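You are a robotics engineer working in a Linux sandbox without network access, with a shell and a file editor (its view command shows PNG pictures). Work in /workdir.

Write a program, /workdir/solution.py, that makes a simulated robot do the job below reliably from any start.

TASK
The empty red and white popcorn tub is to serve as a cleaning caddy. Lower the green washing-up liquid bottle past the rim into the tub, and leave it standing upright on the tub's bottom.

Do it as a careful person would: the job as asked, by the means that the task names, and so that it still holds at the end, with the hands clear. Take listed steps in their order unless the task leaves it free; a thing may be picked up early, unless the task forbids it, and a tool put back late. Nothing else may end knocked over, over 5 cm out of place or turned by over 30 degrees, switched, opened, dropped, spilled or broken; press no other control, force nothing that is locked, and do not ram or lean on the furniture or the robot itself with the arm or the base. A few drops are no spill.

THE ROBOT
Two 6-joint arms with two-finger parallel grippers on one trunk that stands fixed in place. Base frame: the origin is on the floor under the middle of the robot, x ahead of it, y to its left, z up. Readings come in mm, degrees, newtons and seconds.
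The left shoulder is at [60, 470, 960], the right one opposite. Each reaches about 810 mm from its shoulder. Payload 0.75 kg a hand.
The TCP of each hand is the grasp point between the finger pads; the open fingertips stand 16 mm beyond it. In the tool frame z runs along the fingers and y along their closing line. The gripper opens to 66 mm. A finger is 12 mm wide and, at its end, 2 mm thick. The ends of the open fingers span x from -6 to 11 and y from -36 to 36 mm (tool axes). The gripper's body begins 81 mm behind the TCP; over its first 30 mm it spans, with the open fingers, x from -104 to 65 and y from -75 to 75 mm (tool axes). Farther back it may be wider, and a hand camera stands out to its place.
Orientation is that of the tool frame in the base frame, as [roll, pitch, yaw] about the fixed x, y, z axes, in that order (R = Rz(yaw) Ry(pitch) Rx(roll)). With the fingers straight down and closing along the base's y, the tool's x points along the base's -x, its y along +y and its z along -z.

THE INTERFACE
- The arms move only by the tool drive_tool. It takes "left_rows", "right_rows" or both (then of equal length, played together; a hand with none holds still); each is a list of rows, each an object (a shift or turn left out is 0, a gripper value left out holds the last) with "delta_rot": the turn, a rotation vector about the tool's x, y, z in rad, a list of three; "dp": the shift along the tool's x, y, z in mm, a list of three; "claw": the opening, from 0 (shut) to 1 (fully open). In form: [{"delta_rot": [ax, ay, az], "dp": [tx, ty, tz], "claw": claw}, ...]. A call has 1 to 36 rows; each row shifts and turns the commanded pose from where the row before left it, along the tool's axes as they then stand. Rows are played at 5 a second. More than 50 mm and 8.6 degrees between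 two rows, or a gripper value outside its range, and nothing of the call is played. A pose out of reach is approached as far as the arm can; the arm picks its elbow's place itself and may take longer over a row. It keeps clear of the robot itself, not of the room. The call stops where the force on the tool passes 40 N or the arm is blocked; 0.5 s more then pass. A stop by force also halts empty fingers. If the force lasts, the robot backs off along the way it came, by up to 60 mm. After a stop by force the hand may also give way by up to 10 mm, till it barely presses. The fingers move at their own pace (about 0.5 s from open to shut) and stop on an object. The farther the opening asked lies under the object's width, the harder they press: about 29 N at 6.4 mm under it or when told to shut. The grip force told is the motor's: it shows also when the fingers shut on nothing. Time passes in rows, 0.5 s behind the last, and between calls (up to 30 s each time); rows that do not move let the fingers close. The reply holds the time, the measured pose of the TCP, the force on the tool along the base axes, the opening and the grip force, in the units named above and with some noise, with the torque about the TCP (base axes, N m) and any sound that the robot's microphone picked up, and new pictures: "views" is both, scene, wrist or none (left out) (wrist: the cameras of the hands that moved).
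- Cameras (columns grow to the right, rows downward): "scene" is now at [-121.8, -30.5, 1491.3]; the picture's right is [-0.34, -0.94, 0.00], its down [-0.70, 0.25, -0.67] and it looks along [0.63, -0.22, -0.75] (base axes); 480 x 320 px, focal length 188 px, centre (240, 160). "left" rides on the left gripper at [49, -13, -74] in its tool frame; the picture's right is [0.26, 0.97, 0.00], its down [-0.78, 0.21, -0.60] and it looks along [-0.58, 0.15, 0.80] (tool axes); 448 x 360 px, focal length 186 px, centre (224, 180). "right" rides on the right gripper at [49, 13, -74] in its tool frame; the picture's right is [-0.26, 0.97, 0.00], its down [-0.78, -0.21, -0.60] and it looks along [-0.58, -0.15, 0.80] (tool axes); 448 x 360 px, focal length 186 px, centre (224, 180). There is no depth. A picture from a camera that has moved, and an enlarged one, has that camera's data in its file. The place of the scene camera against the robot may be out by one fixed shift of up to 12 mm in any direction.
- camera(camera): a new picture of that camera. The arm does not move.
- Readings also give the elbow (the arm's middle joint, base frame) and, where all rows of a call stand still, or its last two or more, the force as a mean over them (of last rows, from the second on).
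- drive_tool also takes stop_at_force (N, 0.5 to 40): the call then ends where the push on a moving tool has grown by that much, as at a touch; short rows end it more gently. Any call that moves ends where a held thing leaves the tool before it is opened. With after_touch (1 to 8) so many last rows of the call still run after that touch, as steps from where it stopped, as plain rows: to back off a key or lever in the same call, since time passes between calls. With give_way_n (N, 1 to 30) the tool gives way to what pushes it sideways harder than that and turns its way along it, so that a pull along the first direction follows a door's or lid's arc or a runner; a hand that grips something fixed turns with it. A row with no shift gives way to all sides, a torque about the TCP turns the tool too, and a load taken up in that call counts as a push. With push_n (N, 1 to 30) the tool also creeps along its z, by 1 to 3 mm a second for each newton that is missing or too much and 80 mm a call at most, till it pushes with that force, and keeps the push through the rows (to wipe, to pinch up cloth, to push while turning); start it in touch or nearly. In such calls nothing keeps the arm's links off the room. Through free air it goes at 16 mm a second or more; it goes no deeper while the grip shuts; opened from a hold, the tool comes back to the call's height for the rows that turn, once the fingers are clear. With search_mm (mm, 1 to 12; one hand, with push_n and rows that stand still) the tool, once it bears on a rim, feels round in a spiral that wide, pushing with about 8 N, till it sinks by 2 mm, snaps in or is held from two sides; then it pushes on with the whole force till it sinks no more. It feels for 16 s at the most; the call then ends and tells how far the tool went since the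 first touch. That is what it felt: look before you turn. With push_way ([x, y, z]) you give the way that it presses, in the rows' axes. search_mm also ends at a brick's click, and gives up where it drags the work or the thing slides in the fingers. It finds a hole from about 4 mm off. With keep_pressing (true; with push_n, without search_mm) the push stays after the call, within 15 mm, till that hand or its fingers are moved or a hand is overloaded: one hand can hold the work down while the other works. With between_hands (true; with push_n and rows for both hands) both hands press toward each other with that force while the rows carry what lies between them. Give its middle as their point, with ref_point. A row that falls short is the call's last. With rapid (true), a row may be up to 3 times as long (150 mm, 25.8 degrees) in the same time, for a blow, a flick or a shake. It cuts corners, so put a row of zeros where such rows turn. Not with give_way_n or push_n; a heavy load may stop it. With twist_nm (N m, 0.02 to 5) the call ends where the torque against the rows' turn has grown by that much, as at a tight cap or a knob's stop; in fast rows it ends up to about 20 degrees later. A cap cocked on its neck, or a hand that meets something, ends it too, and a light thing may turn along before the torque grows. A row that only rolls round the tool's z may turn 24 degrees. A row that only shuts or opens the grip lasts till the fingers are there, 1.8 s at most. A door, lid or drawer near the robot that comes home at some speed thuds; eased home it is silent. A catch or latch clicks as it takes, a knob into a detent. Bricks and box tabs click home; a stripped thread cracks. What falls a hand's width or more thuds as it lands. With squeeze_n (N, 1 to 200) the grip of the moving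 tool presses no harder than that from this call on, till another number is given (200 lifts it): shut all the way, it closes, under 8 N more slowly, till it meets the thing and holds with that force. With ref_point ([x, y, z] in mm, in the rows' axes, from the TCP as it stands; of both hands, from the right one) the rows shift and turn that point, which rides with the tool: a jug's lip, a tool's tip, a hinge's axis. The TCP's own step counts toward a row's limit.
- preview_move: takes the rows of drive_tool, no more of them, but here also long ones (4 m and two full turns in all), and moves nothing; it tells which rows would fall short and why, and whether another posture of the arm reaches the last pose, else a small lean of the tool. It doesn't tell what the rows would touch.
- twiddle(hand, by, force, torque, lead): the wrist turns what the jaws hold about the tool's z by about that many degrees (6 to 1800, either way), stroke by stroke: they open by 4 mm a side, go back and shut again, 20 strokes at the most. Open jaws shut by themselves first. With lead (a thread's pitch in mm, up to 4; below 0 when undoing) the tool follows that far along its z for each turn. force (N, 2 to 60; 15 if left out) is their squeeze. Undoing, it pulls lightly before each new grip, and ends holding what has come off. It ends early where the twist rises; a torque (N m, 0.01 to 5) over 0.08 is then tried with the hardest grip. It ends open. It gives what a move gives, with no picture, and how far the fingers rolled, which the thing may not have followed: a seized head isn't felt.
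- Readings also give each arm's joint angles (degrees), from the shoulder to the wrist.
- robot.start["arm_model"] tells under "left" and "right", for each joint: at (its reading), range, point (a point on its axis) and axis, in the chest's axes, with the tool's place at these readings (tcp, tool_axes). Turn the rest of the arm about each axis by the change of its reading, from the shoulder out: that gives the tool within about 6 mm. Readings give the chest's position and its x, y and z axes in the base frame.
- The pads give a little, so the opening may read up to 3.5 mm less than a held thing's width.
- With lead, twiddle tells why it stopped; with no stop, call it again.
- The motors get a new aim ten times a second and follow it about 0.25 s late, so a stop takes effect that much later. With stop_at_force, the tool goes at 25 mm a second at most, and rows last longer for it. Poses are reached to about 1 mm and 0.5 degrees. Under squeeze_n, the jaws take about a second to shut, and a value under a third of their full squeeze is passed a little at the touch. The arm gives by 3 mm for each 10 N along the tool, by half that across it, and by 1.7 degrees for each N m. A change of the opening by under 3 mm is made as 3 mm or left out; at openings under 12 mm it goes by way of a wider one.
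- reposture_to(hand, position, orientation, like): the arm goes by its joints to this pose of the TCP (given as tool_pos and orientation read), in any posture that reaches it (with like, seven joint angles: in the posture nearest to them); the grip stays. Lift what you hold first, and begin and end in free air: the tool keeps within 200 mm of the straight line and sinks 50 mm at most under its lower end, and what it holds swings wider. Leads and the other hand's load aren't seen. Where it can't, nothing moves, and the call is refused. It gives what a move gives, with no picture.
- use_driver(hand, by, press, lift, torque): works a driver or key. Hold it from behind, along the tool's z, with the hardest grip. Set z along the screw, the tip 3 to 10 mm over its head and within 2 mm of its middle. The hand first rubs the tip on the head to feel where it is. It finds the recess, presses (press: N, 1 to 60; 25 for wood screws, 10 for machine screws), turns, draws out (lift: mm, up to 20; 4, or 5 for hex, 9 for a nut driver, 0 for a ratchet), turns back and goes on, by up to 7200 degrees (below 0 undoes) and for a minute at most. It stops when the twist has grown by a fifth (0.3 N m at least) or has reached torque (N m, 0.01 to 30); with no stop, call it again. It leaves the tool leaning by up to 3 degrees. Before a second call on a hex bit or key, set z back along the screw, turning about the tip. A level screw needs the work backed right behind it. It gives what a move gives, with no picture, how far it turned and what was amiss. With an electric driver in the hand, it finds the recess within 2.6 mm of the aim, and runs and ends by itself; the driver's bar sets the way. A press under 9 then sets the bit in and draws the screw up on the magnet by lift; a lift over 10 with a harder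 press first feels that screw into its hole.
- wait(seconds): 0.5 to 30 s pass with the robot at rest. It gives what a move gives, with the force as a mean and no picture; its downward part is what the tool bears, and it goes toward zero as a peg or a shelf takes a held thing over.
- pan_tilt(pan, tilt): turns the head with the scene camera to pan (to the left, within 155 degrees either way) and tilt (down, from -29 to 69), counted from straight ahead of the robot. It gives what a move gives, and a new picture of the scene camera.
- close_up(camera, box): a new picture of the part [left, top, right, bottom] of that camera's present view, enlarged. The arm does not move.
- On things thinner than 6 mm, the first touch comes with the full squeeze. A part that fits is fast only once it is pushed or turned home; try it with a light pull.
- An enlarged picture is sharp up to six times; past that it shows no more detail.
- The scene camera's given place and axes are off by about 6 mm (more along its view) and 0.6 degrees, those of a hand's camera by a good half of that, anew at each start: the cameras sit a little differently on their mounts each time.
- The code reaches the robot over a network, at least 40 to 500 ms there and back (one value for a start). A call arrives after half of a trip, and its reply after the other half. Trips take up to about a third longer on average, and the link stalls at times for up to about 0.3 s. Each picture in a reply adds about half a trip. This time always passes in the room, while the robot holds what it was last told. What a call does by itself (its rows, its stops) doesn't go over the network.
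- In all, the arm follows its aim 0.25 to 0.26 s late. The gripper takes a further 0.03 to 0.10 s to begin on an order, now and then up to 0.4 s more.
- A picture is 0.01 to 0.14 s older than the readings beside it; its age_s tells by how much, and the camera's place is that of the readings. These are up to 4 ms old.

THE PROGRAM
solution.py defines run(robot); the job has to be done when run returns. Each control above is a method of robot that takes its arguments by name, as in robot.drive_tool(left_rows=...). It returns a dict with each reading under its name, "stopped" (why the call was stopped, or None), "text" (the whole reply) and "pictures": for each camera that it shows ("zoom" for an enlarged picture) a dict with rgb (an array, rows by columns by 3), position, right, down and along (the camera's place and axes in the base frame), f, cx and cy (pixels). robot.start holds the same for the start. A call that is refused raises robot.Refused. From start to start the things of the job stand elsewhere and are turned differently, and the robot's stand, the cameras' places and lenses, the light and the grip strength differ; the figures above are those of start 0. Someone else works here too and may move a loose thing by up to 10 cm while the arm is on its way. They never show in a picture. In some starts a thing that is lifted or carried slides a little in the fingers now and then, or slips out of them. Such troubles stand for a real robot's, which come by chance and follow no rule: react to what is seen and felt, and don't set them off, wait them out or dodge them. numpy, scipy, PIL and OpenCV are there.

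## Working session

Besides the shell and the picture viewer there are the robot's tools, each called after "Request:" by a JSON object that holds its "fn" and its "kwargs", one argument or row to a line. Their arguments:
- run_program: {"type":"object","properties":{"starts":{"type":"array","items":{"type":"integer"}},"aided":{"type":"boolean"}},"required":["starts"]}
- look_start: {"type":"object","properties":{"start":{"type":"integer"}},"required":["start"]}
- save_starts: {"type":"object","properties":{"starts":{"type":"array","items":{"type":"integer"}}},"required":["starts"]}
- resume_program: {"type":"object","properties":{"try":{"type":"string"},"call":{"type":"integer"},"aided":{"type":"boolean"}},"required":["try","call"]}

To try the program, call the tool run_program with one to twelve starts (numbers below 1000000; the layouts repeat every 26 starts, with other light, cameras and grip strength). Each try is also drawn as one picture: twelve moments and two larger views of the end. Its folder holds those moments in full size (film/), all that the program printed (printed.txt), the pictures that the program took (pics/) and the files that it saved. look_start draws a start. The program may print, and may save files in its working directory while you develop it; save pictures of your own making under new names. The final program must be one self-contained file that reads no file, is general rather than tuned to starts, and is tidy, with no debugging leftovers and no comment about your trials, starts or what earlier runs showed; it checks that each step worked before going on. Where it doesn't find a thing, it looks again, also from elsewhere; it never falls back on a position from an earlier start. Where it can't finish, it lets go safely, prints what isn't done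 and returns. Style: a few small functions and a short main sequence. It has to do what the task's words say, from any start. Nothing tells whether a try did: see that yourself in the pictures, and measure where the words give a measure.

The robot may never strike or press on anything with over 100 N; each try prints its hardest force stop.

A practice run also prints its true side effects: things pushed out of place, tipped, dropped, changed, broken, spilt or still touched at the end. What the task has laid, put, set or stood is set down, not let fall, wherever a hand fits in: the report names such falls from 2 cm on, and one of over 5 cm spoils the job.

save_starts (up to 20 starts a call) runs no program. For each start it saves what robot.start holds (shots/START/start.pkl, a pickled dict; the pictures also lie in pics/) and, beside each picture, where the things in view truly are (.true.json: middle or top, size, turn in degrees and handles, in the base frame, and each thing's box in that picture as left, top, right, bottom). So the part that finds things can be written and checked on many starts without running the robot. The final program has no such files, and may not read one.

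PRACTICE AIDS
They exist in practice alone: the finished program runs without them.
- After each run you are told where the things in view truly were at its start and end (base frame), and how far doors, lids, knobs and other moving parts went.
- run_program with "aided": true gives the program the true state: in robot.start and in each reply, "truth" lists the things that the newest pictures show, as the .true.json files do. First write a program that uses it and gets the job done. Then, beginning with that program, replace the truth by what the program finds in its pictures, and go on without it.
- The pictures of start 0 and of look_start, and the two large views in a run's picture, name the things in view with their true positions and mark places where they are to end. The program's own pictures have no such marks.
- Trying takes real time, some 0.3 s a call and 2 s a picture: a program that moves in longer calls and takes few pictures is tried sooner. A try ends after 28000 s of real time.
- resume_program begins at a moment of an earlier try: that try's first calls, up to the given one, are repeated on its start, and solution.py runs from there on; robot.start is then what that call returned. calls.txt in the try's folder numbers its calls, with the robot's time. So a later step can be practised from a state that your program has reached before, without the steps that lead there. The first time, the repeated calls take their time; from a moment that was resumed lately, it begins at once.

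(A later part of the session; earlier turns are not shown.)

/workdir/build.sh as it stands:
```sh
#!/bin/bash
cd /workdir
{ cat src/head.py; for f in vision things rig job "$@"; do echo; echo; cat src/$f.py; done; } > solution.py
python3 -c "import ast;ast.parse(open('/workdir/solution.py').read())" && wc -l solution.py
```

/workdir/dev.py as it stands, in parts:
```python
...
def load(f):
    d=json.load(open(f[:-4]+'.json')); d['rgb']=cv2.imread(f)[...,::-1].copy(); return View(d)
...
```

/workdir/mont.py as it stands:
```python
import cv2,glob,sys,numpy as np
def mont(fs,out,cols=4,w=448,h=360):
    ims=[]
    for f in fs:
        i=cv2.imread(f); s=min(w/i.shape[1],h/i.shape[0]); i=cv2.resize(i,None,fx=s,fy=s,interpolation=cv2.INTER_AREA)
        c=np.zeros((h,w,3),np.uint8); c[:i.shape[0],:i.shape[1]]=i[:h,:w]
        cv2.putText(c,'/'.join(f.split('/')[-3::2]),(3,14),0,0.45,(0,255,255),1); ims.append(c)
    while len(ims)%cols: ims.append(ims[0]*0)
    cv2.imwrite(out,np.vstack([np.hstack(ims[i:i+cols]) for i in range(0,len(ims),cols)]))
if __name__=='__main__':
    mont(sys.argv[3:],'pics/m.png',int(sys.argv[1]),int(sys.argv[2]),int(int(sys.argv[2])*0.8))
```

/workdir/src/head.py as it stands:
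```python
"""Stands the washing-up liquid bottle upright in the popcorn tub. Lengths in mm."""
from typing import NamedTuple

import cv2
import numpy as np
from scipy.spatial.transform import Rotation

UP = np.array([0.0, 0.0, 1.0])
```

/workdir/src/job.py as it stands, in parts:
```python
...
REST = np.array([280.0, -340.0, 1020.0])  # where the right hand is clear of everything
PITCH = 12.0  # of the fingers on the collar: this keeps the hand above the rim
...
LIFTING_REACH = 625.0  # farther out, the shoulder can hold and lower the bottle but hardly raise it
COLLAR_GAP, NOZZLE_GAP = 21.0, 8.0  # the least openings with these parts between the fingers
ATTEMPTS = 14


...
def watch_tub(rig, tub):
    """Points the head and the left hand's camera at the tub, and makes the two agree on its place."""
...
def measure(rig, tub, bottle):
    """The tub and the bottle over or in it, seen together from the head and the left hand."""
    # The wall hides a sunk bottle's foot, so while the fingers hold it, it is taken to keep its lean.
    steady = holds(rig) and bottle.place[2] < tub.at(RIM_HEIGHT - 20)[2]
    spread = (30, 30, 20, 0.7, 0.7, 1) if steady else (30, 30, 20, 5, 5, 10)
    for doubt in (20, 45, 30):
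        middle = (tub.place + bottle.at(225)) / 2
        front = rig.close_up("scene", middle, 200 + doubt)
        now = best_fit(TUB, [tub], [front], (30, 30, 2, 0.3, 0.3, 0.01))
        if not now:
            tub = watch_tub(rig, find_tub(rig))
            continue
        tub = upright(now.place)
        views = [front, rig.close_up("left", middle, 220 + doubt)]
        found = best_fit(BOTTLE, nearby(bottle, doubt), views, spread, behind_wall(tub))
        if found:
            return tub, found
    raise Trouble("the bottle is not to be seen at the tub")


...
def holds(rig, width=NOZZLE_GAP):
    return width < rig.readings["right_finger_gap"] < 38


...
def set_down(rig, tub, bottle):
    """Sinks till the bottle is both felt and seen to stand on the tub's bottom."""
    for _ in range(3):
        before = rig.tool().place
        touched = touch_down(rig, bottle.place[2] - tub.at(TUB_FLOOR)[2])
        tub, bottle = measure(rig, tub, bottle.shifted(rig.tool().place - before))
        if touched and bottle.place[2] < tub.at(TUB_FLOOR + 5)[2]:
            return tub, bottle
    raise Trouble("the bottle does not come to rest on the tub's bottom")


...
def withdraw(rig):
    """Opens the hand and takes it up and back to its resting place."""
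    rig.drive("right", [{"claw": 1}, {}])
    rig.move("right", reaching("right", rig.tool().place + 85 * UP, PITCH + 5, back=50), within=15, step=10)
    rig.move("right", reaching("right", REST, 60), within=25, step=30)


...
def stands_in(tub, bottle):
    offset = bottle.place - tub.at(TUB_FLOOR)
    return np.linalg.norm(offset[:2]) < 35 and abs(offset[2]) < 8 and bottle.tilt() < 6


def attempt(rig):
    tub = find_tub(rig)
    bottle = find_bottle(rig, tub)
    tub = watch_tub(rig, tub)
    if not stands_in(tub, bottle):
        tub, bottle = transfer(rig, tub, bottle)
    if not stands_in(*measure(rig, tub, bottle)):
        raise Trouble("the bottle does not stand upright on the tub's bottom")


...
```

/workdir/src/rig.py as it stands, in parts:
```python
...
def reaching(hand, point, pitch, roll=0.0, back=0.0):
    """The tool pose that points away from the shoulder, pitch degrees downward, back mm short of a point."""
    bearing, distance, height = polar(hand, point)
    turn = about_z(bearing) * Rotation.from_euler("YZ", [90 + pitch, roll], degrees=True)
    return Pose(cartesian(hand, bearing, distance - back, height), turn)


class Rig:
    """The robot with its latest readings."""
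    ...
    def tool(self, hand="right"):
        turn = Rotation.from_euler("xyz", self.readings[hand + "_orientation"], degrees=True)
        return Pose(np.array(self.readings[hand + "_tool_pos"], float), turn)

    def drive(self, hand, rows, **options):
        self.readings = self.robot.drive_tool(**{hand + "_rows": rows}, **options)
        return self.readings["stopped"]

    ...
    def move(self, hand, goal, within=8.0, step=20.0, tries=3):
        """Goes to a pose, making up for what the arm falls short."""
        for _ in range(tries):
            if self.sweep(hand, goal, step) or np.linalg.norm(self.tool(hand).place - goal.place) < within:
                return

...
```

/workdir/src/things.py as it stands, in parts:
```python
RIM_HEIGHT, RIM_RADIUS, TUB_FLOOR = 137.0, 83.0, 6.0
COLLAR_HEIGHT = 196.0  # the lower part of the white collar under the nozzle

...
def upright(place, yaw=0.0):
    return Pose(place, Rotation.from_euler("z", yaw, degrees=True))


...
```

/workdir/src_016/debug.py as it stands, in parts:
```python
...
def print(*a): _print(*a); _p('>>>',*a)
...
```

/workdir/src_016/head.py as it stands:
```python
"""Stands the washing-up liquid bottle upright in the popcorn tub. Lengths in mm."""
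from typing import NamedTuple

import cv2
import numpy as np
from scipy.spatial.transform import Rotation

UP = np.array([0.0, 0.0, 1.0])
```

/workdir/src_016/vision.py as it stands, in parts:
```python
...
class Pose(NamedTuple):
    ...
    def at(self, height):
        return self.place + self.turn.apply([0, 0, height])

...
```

```bash
cd /workdir && grep -v "fit p" runs/019_start104/debug.txt | grep -B6 -A12 "INJECT" | cut -c1-170; grep -n "" runs/019_start104/calls.txt | sed -n 28,42p | cut -c1-200
```

```text
   fit w 1 0.94 [ 428.9 -237.5  808.7] tilt 2.8 | err [-17.1  18.5  -0.3] tilt 0
  #23 t31 n4 p [ 423.6 -236.   890.4] j [ 19.9   0.5 -62.6] F [-7.9 -3.6  5.6] gap 66.0 0.0 
   fit w 1 0.96 [ 430.  -239.8  808.5] tilt 2.8 | err [-16.   16.2  -0.5] tilt 0
  #25 t34 n1 p [ 425.1 -236.6  890.5] j [ 20.    0.4 -62.6] F [-9.  -4.6  5.6] gap 29.4 24.9 
  #26 t37 n12 p [ 424.2 -235.4 1037.5] j [-11.7   0.9 -20.8] F [  0.7   1.3 -17.9] gap 29.4 25.0 
  #27 t39 n2 p [ 423.3 -235.  1062.4] j [-14.2  -1.9 -20.3] F [  1.4   2.5 -17.4] gap 29.4 25.1 
>>> INJECT fail_lift
  #28 t40 n1 p [ 425.4 -237.6 1063.3] j [-14.2   0.7 -20.3] F [  2.3   0.8 -11.9] gap 29.4 24.9 
  #29 t43 n13 p [ 430.9 -233.1  961. ] j [  5.9   0.6 -49.5] F [4.  0.1 4.2] gap 28.8 22.6 
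  #30 t45 n3 p [ 425.3 -234.9  940.8] j [  8.3   0.1 -51.3] F [1.9 3.3 4.3] gap 28.8 22.8 
  #31 t51 n36 p [ 423.8 -236.4  892.2] j [ 19.4   0.3 -62.1] F [ 1.3 -0.1  4.1] gap 28.8 23.1 stopped in row 25 (right hand): the force on the tool changed by as much as
  #32 t52 n2 p [ 423.9 -236.5  892. ] j [ 19.5   0.4 -62.2] F [-3.4 -4.   5.4] gap 65.7 0.1 
  #33 t55 n10 p [ 383.4 -261.   975.5] j [-10.1   0.2 -35. ] F [ 8.4  8.3 -8.1] gap 65.7 0.0 
  #34 t58 n8 p [ 277.8 -342.5 1016.9] j [-39.4   0.3  52.6] F [ 0.9  4.  -8.8] gap 65.7 0.0 
>>> Setback: injected.
   fit w 1 0.76 [ 420.5 -216.9  816.1] tilt 1.0 | err [ 2.5 12.1  6.1] tilt 0
  #44 t69 n4 p [ 306.2 -297.1  984.9] j [-34.   -0.6  20.7] F [ 0.7 -1.   7.4] gap 65.7 0.2 
   fit w 1 0.72 [ 413.5 -227.9  813.9] tilt 4.1 | err [-4.5  1.1  3.9] tilt 0
  #46 t72 n7 p [ 351.6 -266.7  916.2] j [  6.6   1.  -64.7] F [-0.3 -0.8  7. ] gap 65.7 0.0 
28:28 39.9 s drive_tool
29:29 43.4 s drive_tool
30:30 44.9 s drive_tool
31:31 50.8 s drive_tool
32:32 52.2 s drive_tool
33:33 55.1 s drive_tool
34:34 57.6 s drive_tool
35:35 59.0 s pan_tilt
36:36 59.6 s close_up
37:37 61.2 s pan_tilt
38:38 61.8 s close_up
39:39 63.6 s pan_tilt
40:40 64.9 s drive_tool
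41:41 65.3 s camera
42:42 65.8 s close_up
```

View /workdir/runs/019_start104/film.png

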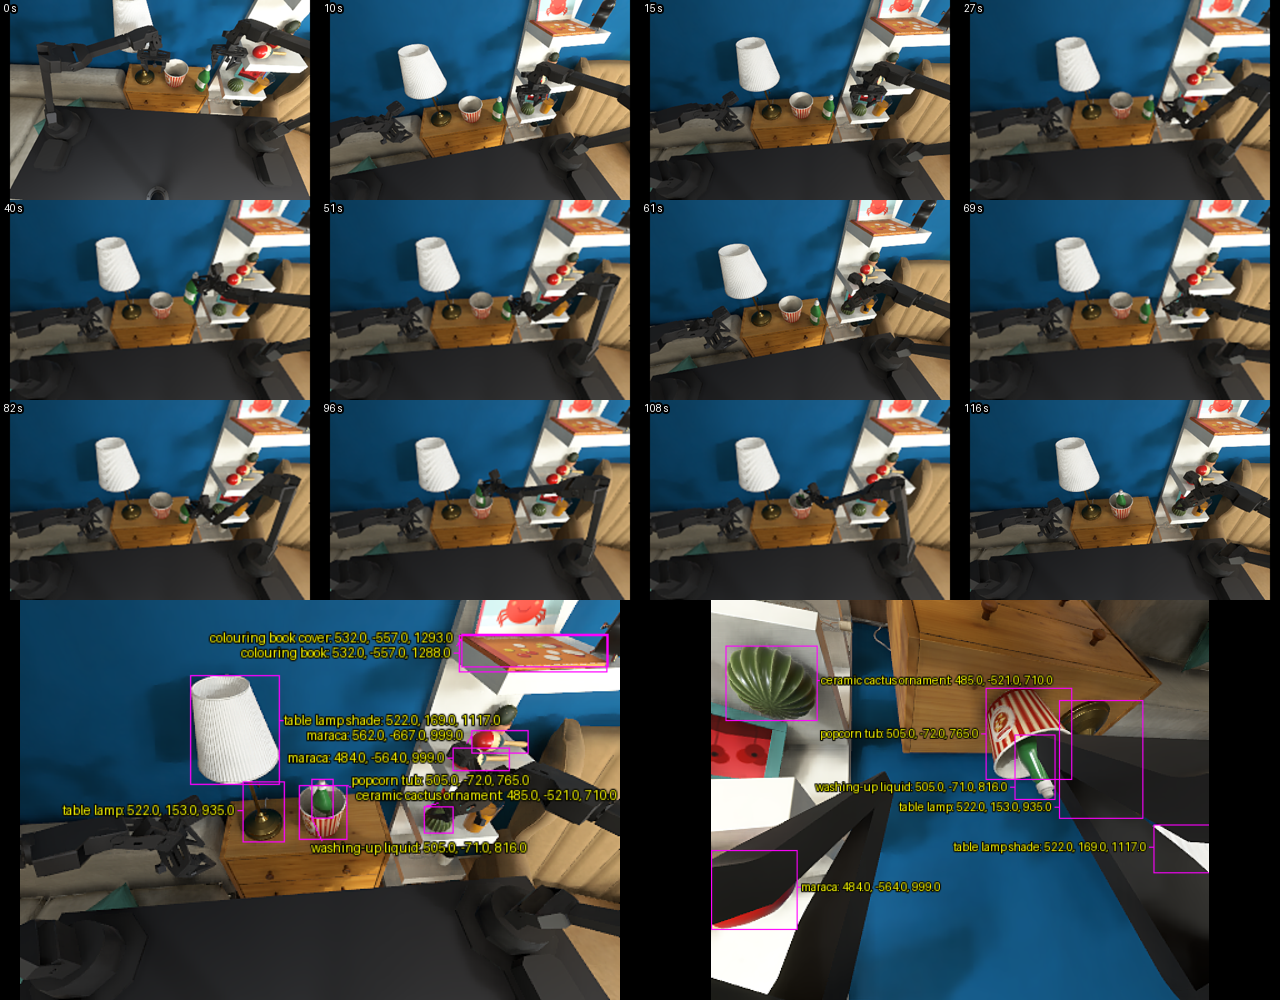

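```bash
cd /workdir && cat > src/exp.py <<'E'
np.set_printoptions(precision=1,suppress=True,linewidth=200)
def run(robot):
    rig=Rig(robot)
    def show(tag):
        r=robot.camera(camera='right')
        t=[t for t in r['truth'] if t['name']=='washing-up liquid']
        print(tag,rig.tool().place,rig.readings['right_finger_gap'],t and (t[0]['centre'],t[0]['yaw'],t[0].get('tilt')))
    show('held')
    rig.drive("right", [{"claw": 1}, {}]); show('open'); show('open'); show('open')
    rig.move("right", reaching("right", rig.tool().place + 85 * UP, PITCH + 5, back=50), within=15, step=10); show('up'); show('up'); show('up')
    rig.move("right", reaching("right", REST, 60), within=25, step=30); show('rest')
E
./build.sh exp
```

```text
612 solution.py
```

Request:
{"fn": "resume_program", "kwargs": {
  "try": "019_start104",
  "call": 31,
  "aided": true
}}

```text
start 104: the program ran to its end; ended at 62 s after 11 calls; force stops 0; side effects: none; picture: runs/020_start104/film.png
truly, at the start (base frame, mm): washing-up liquid middle [446.0, -256.0, 809.0], turned -140.0 degrees; lamp pull chain middle [518.0, 135.0, 954.0], slid to -0.0 (shut 0.0, open 20.0); table lamp shade middle [522.0, 169.0, 1117.0], turned to -0.0 degrees (shut 0.0, open 360.0); maraca middle [484.0, -564.0, 999.0], turned -81.0 degrees; table lamp middle [522.0, 153.0, 935.0], turned -90.0 degrees; popcorn tub middle [505.0, -72.0, 765.0], turned -175.0 degrees; maraca middle [562.0, -667.0, 999.0], turned -88.0 degrees; ceramic cactus ornament middle [485.0, -521.0, 710.0], turned -90.0 degrees; top chest drawer middle [472.0, -12.0, 563.0], slid to 0.0 (shut 0.0, open 190.0)
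truly, at the end (base frame, mm): washing-up liquid middle [416.0, -228.0, 809.0], turned -148.0 degrees; maraca middle [484.0, -564.0, 999.0], turned -81.0 degrees; lamp pull chain middle [518.0, 135.0, 954.0], slid to -0.0 (shut 0.0, open 20.0); table lamp shade middle [522.0, 169.0, 1117.0], turned to -0.0 degrees (shut 0.0, open 360.0); table lamp middle [522.0, 153.0, 935.0], turned -90.0 degrees; maraca middle [562.0, -667.0, 999.0], turned -88.0 degrees; ceramic cactus ornament middle [485.0, -521.0, 710.0], turned -90.0 degrees; colouring book middle [532.0, -557.0, 1288.0], turned -90.0 degrees; colouring book cover middle [532.0, -557.0, 1293.0], turned to -0.0 degrees (shut 0.0, open 175.0); popcorn tub middle [505.0, -72.0, 765.0], turned -175.0 degrees
truly, parts that move: lamp pull chain slides from 0 (shut) to 20 (open) mm: -0 at the start, -0 to -0 on the way, -0 at the end; table lamp shade turns from 0 (shut) to 360 (open) degrees: -0 at the start, -0 to -0 on the way, -0 at the end; top chest drawer slides from 0 (shut) to 190 (open) mm: 0 at the start, 0 to 0 on the way, 0 at the end; colouring book cover turns from 0 (shut) to 175 (open) degrees: -0 at the start, -0 to -0 on the way, -0 at the end
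held [ 423.9 -236.3  892. ] 28.8 ([442.0, -251.0, 810.0], -142.0, 1)
open [ 424.  -236.4  891.7] 65.7 ([433.0, -236.0, 810.0], -142.0, 0)
open [ 424.  -236.4  891.7] 65.7 ([433.0, -236.0, 810.0], -142.0, 0)
open [ 424.  -236.4  891.7] 65.7 ([433.0, -236.0, 810.0], -142.0, 0)
up [ 383.5 -261.5  975.1] 65.7 ([416.0, -228.0, 809.0], -148.0, 0)
up [ 383.5 -261.5  975.1] 65.7 ([416.0, -228.0, 809.0], -148.0, 0)
up [ 383.5 -261.5  975.1] 65.7 ([416.0, -228.0, 809.0], -148.0, 0)
rest [ 277.8 -341.9 1017.3] 65.7 ([416.0, -228.0, 809.0], -148.0, 0)
```

```bash
cd /workdir && ls runs/020_start104/pics runs/020_start104/film | tr '\n' ' '; python3 mont.py 3 560 $(ls runs/020_start104/pics/*right.png | tail -8 | sed -n '1p;2p;5p')
```

```text
runs/020_start104/film: 00_0s.png 01_8s.png 02_15s.png 03_22s.png 04_27s.png 05_34s.png 06_34s.png 07_40s.png 08_45s.png 09_51s.png 10_57s.png 11_62s.png  runs/020_start104/pics: 041_right.json 041_right.png 043_right.json 043_right.png 044_right.json 044_right.png 045_right.json 045_right.png 048_right.json 048_right.png 049_right.json 049_right.png 050_right.json 050_right.png 052_right.json 052_right.png 
```

View /workdir/pics/m.png

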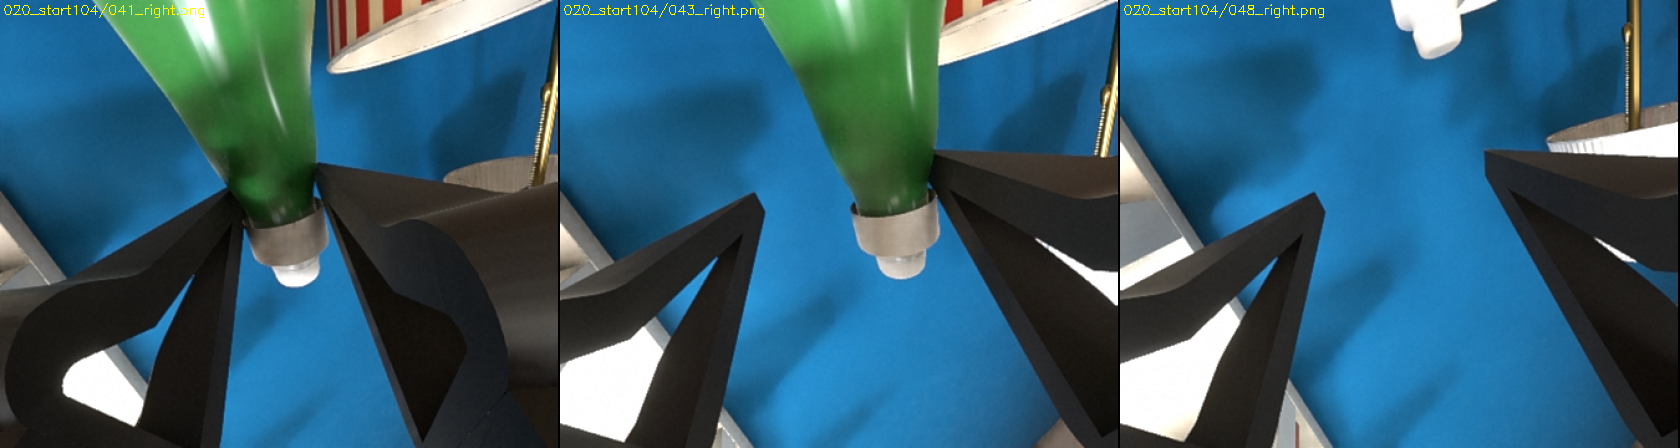

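```bash
cd /workdir && cat > src/exp.py <<'E'
np.set_printoptions(precision=1,suppress=True,linewidth=200)
def run(robot):
    rig=Rig(robot)
    def show(tag):
        r=robot.camera(camera='right')
        t=[t for t in r['truth'] if t['name']=='washing-up liquid']
        print(tag,rig.tool().place,rig.readings['right_finger_gap'],rig.readings['right_grip_force'],rig.readings['right_contact_force'],t and (t[0]['centre'],t[0]['yaw'],t[0].get('tilt')))
    show('held')
    for c in (.45,.52,.6,.7,.85,1):
        rig.drive("right", [{"claw": c}]); show(c)
    for k in range(5):
        rig.move("right", reaching("right", rig.tool().place + 10 * UP, PITCH, back=6), within=15, step=10); show('up')
E
./build.sh exp
```

```text
613 solution.py
```

Request:
{"fn": "resume_program", "kwargs": {
  "try": "019_start104",
  "call": 31,
  "aided": true
}}

```text
start 104: the program ran to its end; ended at 72 s after 23 calls; force stops 0; side effects: none; picture: runs/021_start104/film.png
truly, at the start (base frame, mm): washing-up liquid middle [446.0, -256.0, 809.0], turned -140.0 degrees; lamp pull chain middle [518.0, 135.0, 954.0], slid to -0.0 (shut 0.0, open 20.0); table lamp shade middle [522.0, 169.0, 1117.0], turned to -0.0 degrees (shut 0.0, open 360.0); maraca middle [484.0, -564.0, 999.0], turned -81.0 degrees; table lamp middle [522.0, 153.0, 935.0], turned -90.0 degrees; popcorn tub middle [505.0, -72.0, 765.0], turned -175.0 degrees; maraca middle [562.0, -667.0, 999.0], turned -88.0 degrees; ceramic cactus ornament middle [485.0, -521.0, 710.0], turned -90.0 degrees; top chest drawer middle [472.0, -12.0, 563.0], slid to 0.0 (shut 0.0, open 190.0)
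truly, at the end (base frame, mm): washing-up liquid middle [439.0, -246.0, 810.0], turned -144.0 degrees; maraca middle [484.0, -564.0, 999.0], turned -81.0 degrees; popcorn tub middle [505.0, -72.0, 765.0], turned -175.0 degrees; lamp pull chain middle [518.0, 135.0, 954.0], slid to -0.0 (shut 0.0, open 20.0); table lamp shade middle [522.0, 169.0, 1117.0], turned to -0.0 degrees (shut 0.0, open 360.0); table lamp middle [522.0, 153.0, 935.0], turned -90.0 degrees; ceramic cactus ornament middle [485.0, -521.0, 710.0], turned -90.0 degrees; maraca middle [562.0, -667.0, 999.0], turned -88.0 degrees; tall glass middle [462.0, -660.0, 750.0], turned -90.0 degrees
truly, parts that move: lamp pull chain slides from 0 (shut) to 20 (open) mm: -0 at the start, -0 to -0 on the way, -0 at the end; table lamp shade turns from 0 (shut) to 360 (open) degrees: -0 at the start, -0 to -0 on the way, -0 at the end; top chest drawer slides from 0 (shut) to 190 (open) mm: 0 at the start, 0 to 0 on the way, 0 at the end
held [ 423.9 -236.3  892. ] 28.8 23.1 [1.5, -0.8, 3.5] ([442.0, -251.0, 810.0], -142.0, 1)
0.45 [ 423.9 -235.8  893. ] 30.1 24.3 [-4.7, -4.8, 3.6] ([441.0, -249.0, 810.0], -144.0, 2)
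0.52 [ 423.6 -235.3  893. ] 34.1 0.3 [-5.8, -4.5, 4.3] ([441.0, -248.0, 810.0], -144.0, 1)
0.6 [ 423.5 -235.3  892.9] 40.3 0.0 [-5.4, -0.7, 4.3] ([440.0, -246.0, 810.0], -144.0, 0)
0.7 [ 423.5 -235.3  893. ] 46.2 0.1 [-5.1, -1.9, 4.6] ([439.0, -246.0, 810.0], -144.0, 0)
0.85 [ 423.5 -235.3  893. ] 56.1 0.0 [-4.5, -1.1, 3.6] ([439.0, -246.0, 810.0], -144.0, 0)
1 [ 423.5 -235.3  893. ] 66.0 0.2 [-4.6, -1.3, 4.1] ([439.0, -246.0, 810.0], -144.0, 0)
up [ 421.3 -237.1  897.4] 66.0 0.0 [7.7, 3.3, -12.9] ([439.0, -246.0, 810.0], -144.0, 0)
up [ 415.4 -239.7  908.2] 66.0 0.0 [6.5, 6.7, -12.0] ([439.0, -246.0, 810.0], -144.0, 0)
up [ 411.3 -244.3  918.6] 66.0 0.1 [8.7, 3.3, -11.1] ([439.0, -246.0, 810.0], -144.0, 0)
up [ 405.6 -246.9  929.5] 66.0 0.0 [7.0, 6.6, -12.0] ([439.0, -246.0, 810.0], -144.0, 0)
up [ 401.5 -250.7  940.4] 66.0 0.0 [8.7, 4.9, -11.4] ([439.0, -246.0, 810.0], -144.0, 0)
```

```bash
cd /workdir && python3 - <<'E'
p='src/job.py'; s=open(p).read()
def rep(a,b):
    global s
    assert s.count(a)==1,a
    s=s.replace(a,b)
rep('''    """Opens the hand and takes it up and back to its resting place."""
    rig.drive("right", [{"claw": 1}, {}])
''','''    """Opens the hand, slowly so as not to jolt the bottle, and takes it up and back to its resting place."""
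    gaps = np.arange(rig.readings["right_finger_gap"], 44, 3.1) if holds(rig) else []
    rig.drive("right", [{"claw": gap / FULL_GAP} for gap in np.repeat(gaps, 2).tolist()] + [{"claw": 1}, {}])
''')
rep("COLLAR_GAP, NOZZLE_GAP = 21.0, 8.0  # the least openings with these parts between the fingers\n","COLLAR_GAP, NOZZLE_GAP = 21.0, 8.0  # the least openings with these parts between the fingers\nFULL_GAP = 66.0\n")
rep('''    tub = watch_tub(rig, tub)
    if not stands_in''','''    tub = watch_tub(rig, tub)
    if np.linalg.norm((bottle.place - tub.place)[:2]) < RIM_RADIUS:
        tub, bottle = measure(rig, tub, bottle)
    if not stands_in''')
rep("tub.at(TUB_FLOOR + 5)[2]","tub.at(TUB_FLOOR + 9)[2]")
rep("abs(offset[2]) < 8","abs(offset[2]) < 12")
rep('''        tub = upright(now.place)
''','''        if np.linalg.norm(now.place - tub.place) > 5:
            tub = upright(now.place)
''')
open(p,'w').write(s)
E
cat > src/exp.py <<'E'
np.set_printoptions(precision=1,suppress=True,linewidth=200)
def run(robot):
    rig=Rig(robot); d=rig.drive
    def show(tag):
        r=robot.camera(camera='right')
        t=[t for t in r['truth'] if t['name']=='washing-up liquid']
        print(tag,rig.readings['time_s'],rig.tool().place,rig.readings['right_finger_gap'],t and (t[0]['centre'],t[0]['yaw'],t[0].get('tilt')))
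    def drive(*a,**k):
        r=d(*a,**k); show('drive'); return r
    rig.drive=drive
    show('held'); withdraw(rig)
E
./build.sh exp
```

```text
617 solution.py
```

Request:
{"fn": "resume_program", "kwargs": {
  "try": "019_start104",
  "call": 31,
  "aided": true
}}

```text
start 104: the program ran to its end; ended at 62 s after 7 calls; force stops 0; side effects: none; picture: runs/022_start104/film.png
truly, at the start (base frame, mm): washing-up liquid middle [446.0, -256.0, 809.0], turned -140.0 degrees; lamp pull chain middle [518.0, 135.0, 954.0], slid to -0.0 (shut 0.0, open 20.0); table lamp shade middle [522.0, 169.0, 1117.0], turned to -0.0 degrees (shut 0.0, open 360.0); maraca middle [484.0, -564.0, 999.0], turned -81.0 degrees; table lamp middle [522.0, 153.0, 935.0], turned -90.0 degrees; popcorn tub middle [505.0, -72.0, 765.0], turned -175.0 degrees; maraca middle [562.0, -667.0, 999.0], turned -88.0 degrees; ceramic cactus ornament middle [485.0, -521.0, 710.0], turned -90.0 degrees; top chest drawer middle [472.0, -12.0, 563.0], slid to 0.0 (shut 0.0, open 190.0)
truly, at the end (base frame, mm): washing-up liquid middle [424.0, -229.0, 809.0], turned -144.0 degrees; maraca middle [484.0, -564.0, 999.0], turned -81.0 degrees; table lamp shade middle [522.0, 169.0, 1117.0], turned to -0.0 degrees (shut 0.0, open 360.0); table lamp middle [522.0, 153.0, 935.0], turned -90.0 degrees; maraca middle [562.0, -667.0, 999.0], turned -88.0 degrees; ceramic cactus ornament middle [485.0, -521.0, 710.0], turned -90.0 degrees; colouring book middle [532.0, -557.0, 1288.0], turned -90.0 degrees; colouring book cover middle [532.0, -557.0, 1293.0], turned to -0.0 degrees (shut 0.0, open 175.0); popcorn tub middle [505.0, -72.0, 765.0], turned -175.0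 degrees
truly, parts that move: lamp pull chain slides from 0 (shut) to 20 (open) mm: -0 at the start, -0 to -0 on the way, -0 at the end; table lamp shade turns from 0 (shut) to 360 (open) degrees: -0 at the start, -0 to -0 on the way, -0 at the end; top chest drawer slides from 0 (shut) to 190 (open) mm: 0 at the start, 0 to 0 on the way, 0 at the end; colouring book cover turns from 0 (shut) to 175 (open) degrees: -0 at the start, -0 to -0 on the way, -0 at the end
held 50.8 [ 423.9 -236.3  892. ] 28.8 ([442.0, -251.0, 810.0], -142.0, 1)
drive 55.2 [ 423.8 -236.   891.6] 66.0 ([433.0, -236.0, 810.0], -143.0, 0)
drive 58.6 [ 383.5 -260.8  975.6] 66.0 ([424.0, -229.0, 809.0], -144.0, 0)
drive 61.7 [ 278.  -342.  1016.1] 66.0 ([424.0, -229.0, 809.0], -144.0, 0)
```

```bash
cd /workdir && cat > g8.py <<'E'
import pickle,glob,sys,numpy as np,os
for d in sorted(sum([glob.glob(f'runs/{p}_*') for p in sys.argv[1:]],[])):
    try: L=pickle.load(open(d+'/log.pkl','rb'))
    except: continue
    W=[t['w'] for k,r,vs,t in L if k=='w' and len(vs)==2 and 'w' in t]
    if len(W)<2 or W[-1]['centre'][2]>820: continue
    a,b=W[-2:]; s=np.array(b['centre'])-a['centre']; u=np.array(b['centre'][:2])-[60,-470]; u/=np.linalg.norm(u)
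    print(d[5:],'r%+.0f t%+.0f z%+.0f tilt %s'%(s[:2]@u,s[:2]@[-u[1],u[0]],s[2],a.get('tilt')),end=' | ')
E
python3 g8.py 011 016 017 018 019; echo; python3 - <<'E'
import cv2,numpy as np
a=[cv2.resize(cv2.imread(f'/workdir/runs/020_start104/pics/{n}_right.png')[90:260,140:340],None,fx=4,fy=4,interpolation=cv2.INTER_CUBIC) for n in ('041','043')]
a=[(255*(x/255.)**0.55).astype(np.uint8) for x in a]
cv2.imwrite('/workdir/pics/m.png',np.hstack(a))
E
```

```text
011_start0 r+1 t+2 z+0 tilt 1 | 011_start1 r-4 t-3 z-1 tilt 3 | 011_start10 r+3 t+1 z+0 tilt 2 | 011_start5 r+6 t-3 z-2 tilt 3 | 011_start8 r+4 t+7 z-1 tilt 4 | 016_start12 r-5 t+4 z+0 tilt 3 | 016_start2 r-5 t+2 z-1 tilt 3 | 016_start26 r-5 t-2 z-2 tilt 3 | 016_start27 r-1 t+1 z+0 tilt 0 | 016_start29 r-5 t+2 z-2 tilt 3 | 016_start30 r+1 t+2 z-1 tilt 1 | 016_start31 r-3 t+2 z-1 tilt 2 | 016_start34 r-6 t+4 z-2 tilt 4 | 016_start36 r-1 t+3 z-1 tilt 1 | 016_start55 r-3 t+2 z-1 tilt 2 | 016_start6 r-5 t+1 z-1 tilt 2 | 016_start7 r-3 t-3 z-1 tilt 2 | 017_start36 r-5 t+6 z-2 tilt 4 | 017_start52 r-1 t-1 z+0 tilt 1 | 017_start53 r-2 t+3 z-1 tilt 2 | 017_start58 r-6 t+3 z-2 tilt 3 | 017_start62 r+3 t+4 z-1 tilt 3 | 017_start64 r-5 t+2 z+0 tilt 2 | 018_start78 r+2 t-3 z+0 tilt 1 | 018_start79 r-1 t-0 z+0 tilt 1 | 018_start82 r-4 t+3 z-66 tilt 1 | 018_start83 r+2 t+2 z-1 tilt 1 | 018_start84 r-1 t+1 z-5 tilt 0 | 018_start85 r-3 t-1 z+0 tilt 1 | 018_start86 r-3 t+0 z-1 tilt 2 | 019_start104 r-1 t-4 z+0 tilt 2 | 019_start105 r+3 t+1 z-1 tilt 2 | 019_start109 r-1 t+1 z-2 tilt 0 | 019_start80 r+0 t+6 z-1 tilt 3 | 019_start81 r-1 t-1 z-1 tilt 0 | 
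```

View /workdir/pics/m.png

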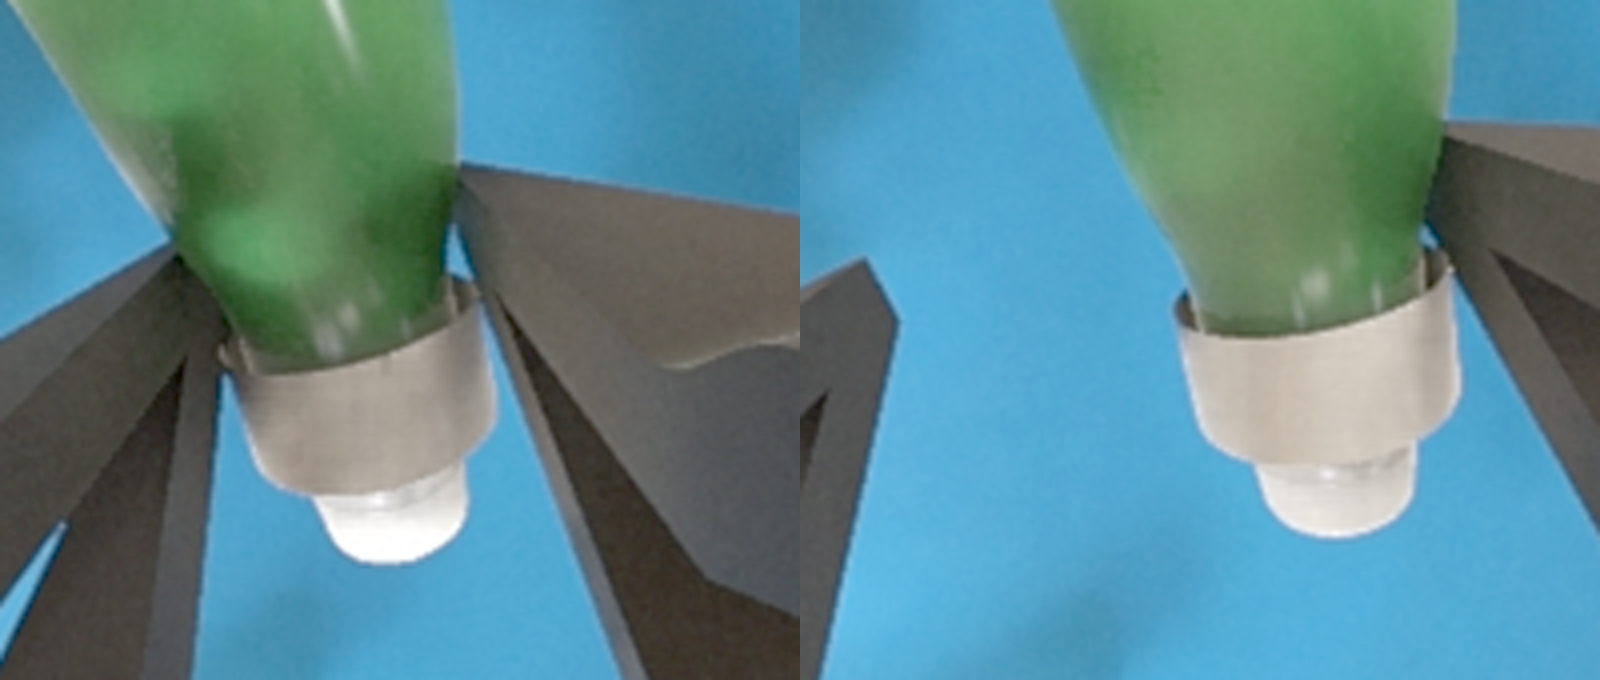

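```bash
cd /workdir && python3 - <<'E'
p='src/job.py'; s=open(p).read()
def rep(a,b):
    global s
    assert s.count(a)==1,a
    s=s.replace(a,b)
rep('''    """Opens the hand, slowly so as not to jolt the bottle, and takes it up and back to its resting place."""
    gaps = np.arange(rig.readings["right_finger_gap"], 44, 3.1) if holds(rig) else []
    rig.drive("right", [{"claw": gap / FULL_GAP} for gap in np.repeat(gaps, 2).tolist()] + [{"claw": 1}, {}])
''','''    """Opens the hand, slowly so that the bottle can settle, and takes it up and back to its resting place."""
    openings = np.linspace(min(rig.readings["right_finger_gap"] / FULL_GAP, 1), 1, 9)[1:]
    rig.drive("right", [{"claw": opening} for opening in openings.tolist()] + [{}])
''')
open(p,'w').write(s)
p='src/things.py'; s=open(p).read()
rep('COLLAR_HEIGHT = 196.0  # the lower part of the white collar under the nozzle','COLLAR_HEIGHT = 202.0  # the middle of the white collar under the nozzle')
open(p,'w').write(s)
E
./build.sh debug
```

```text
652 solution.py
```

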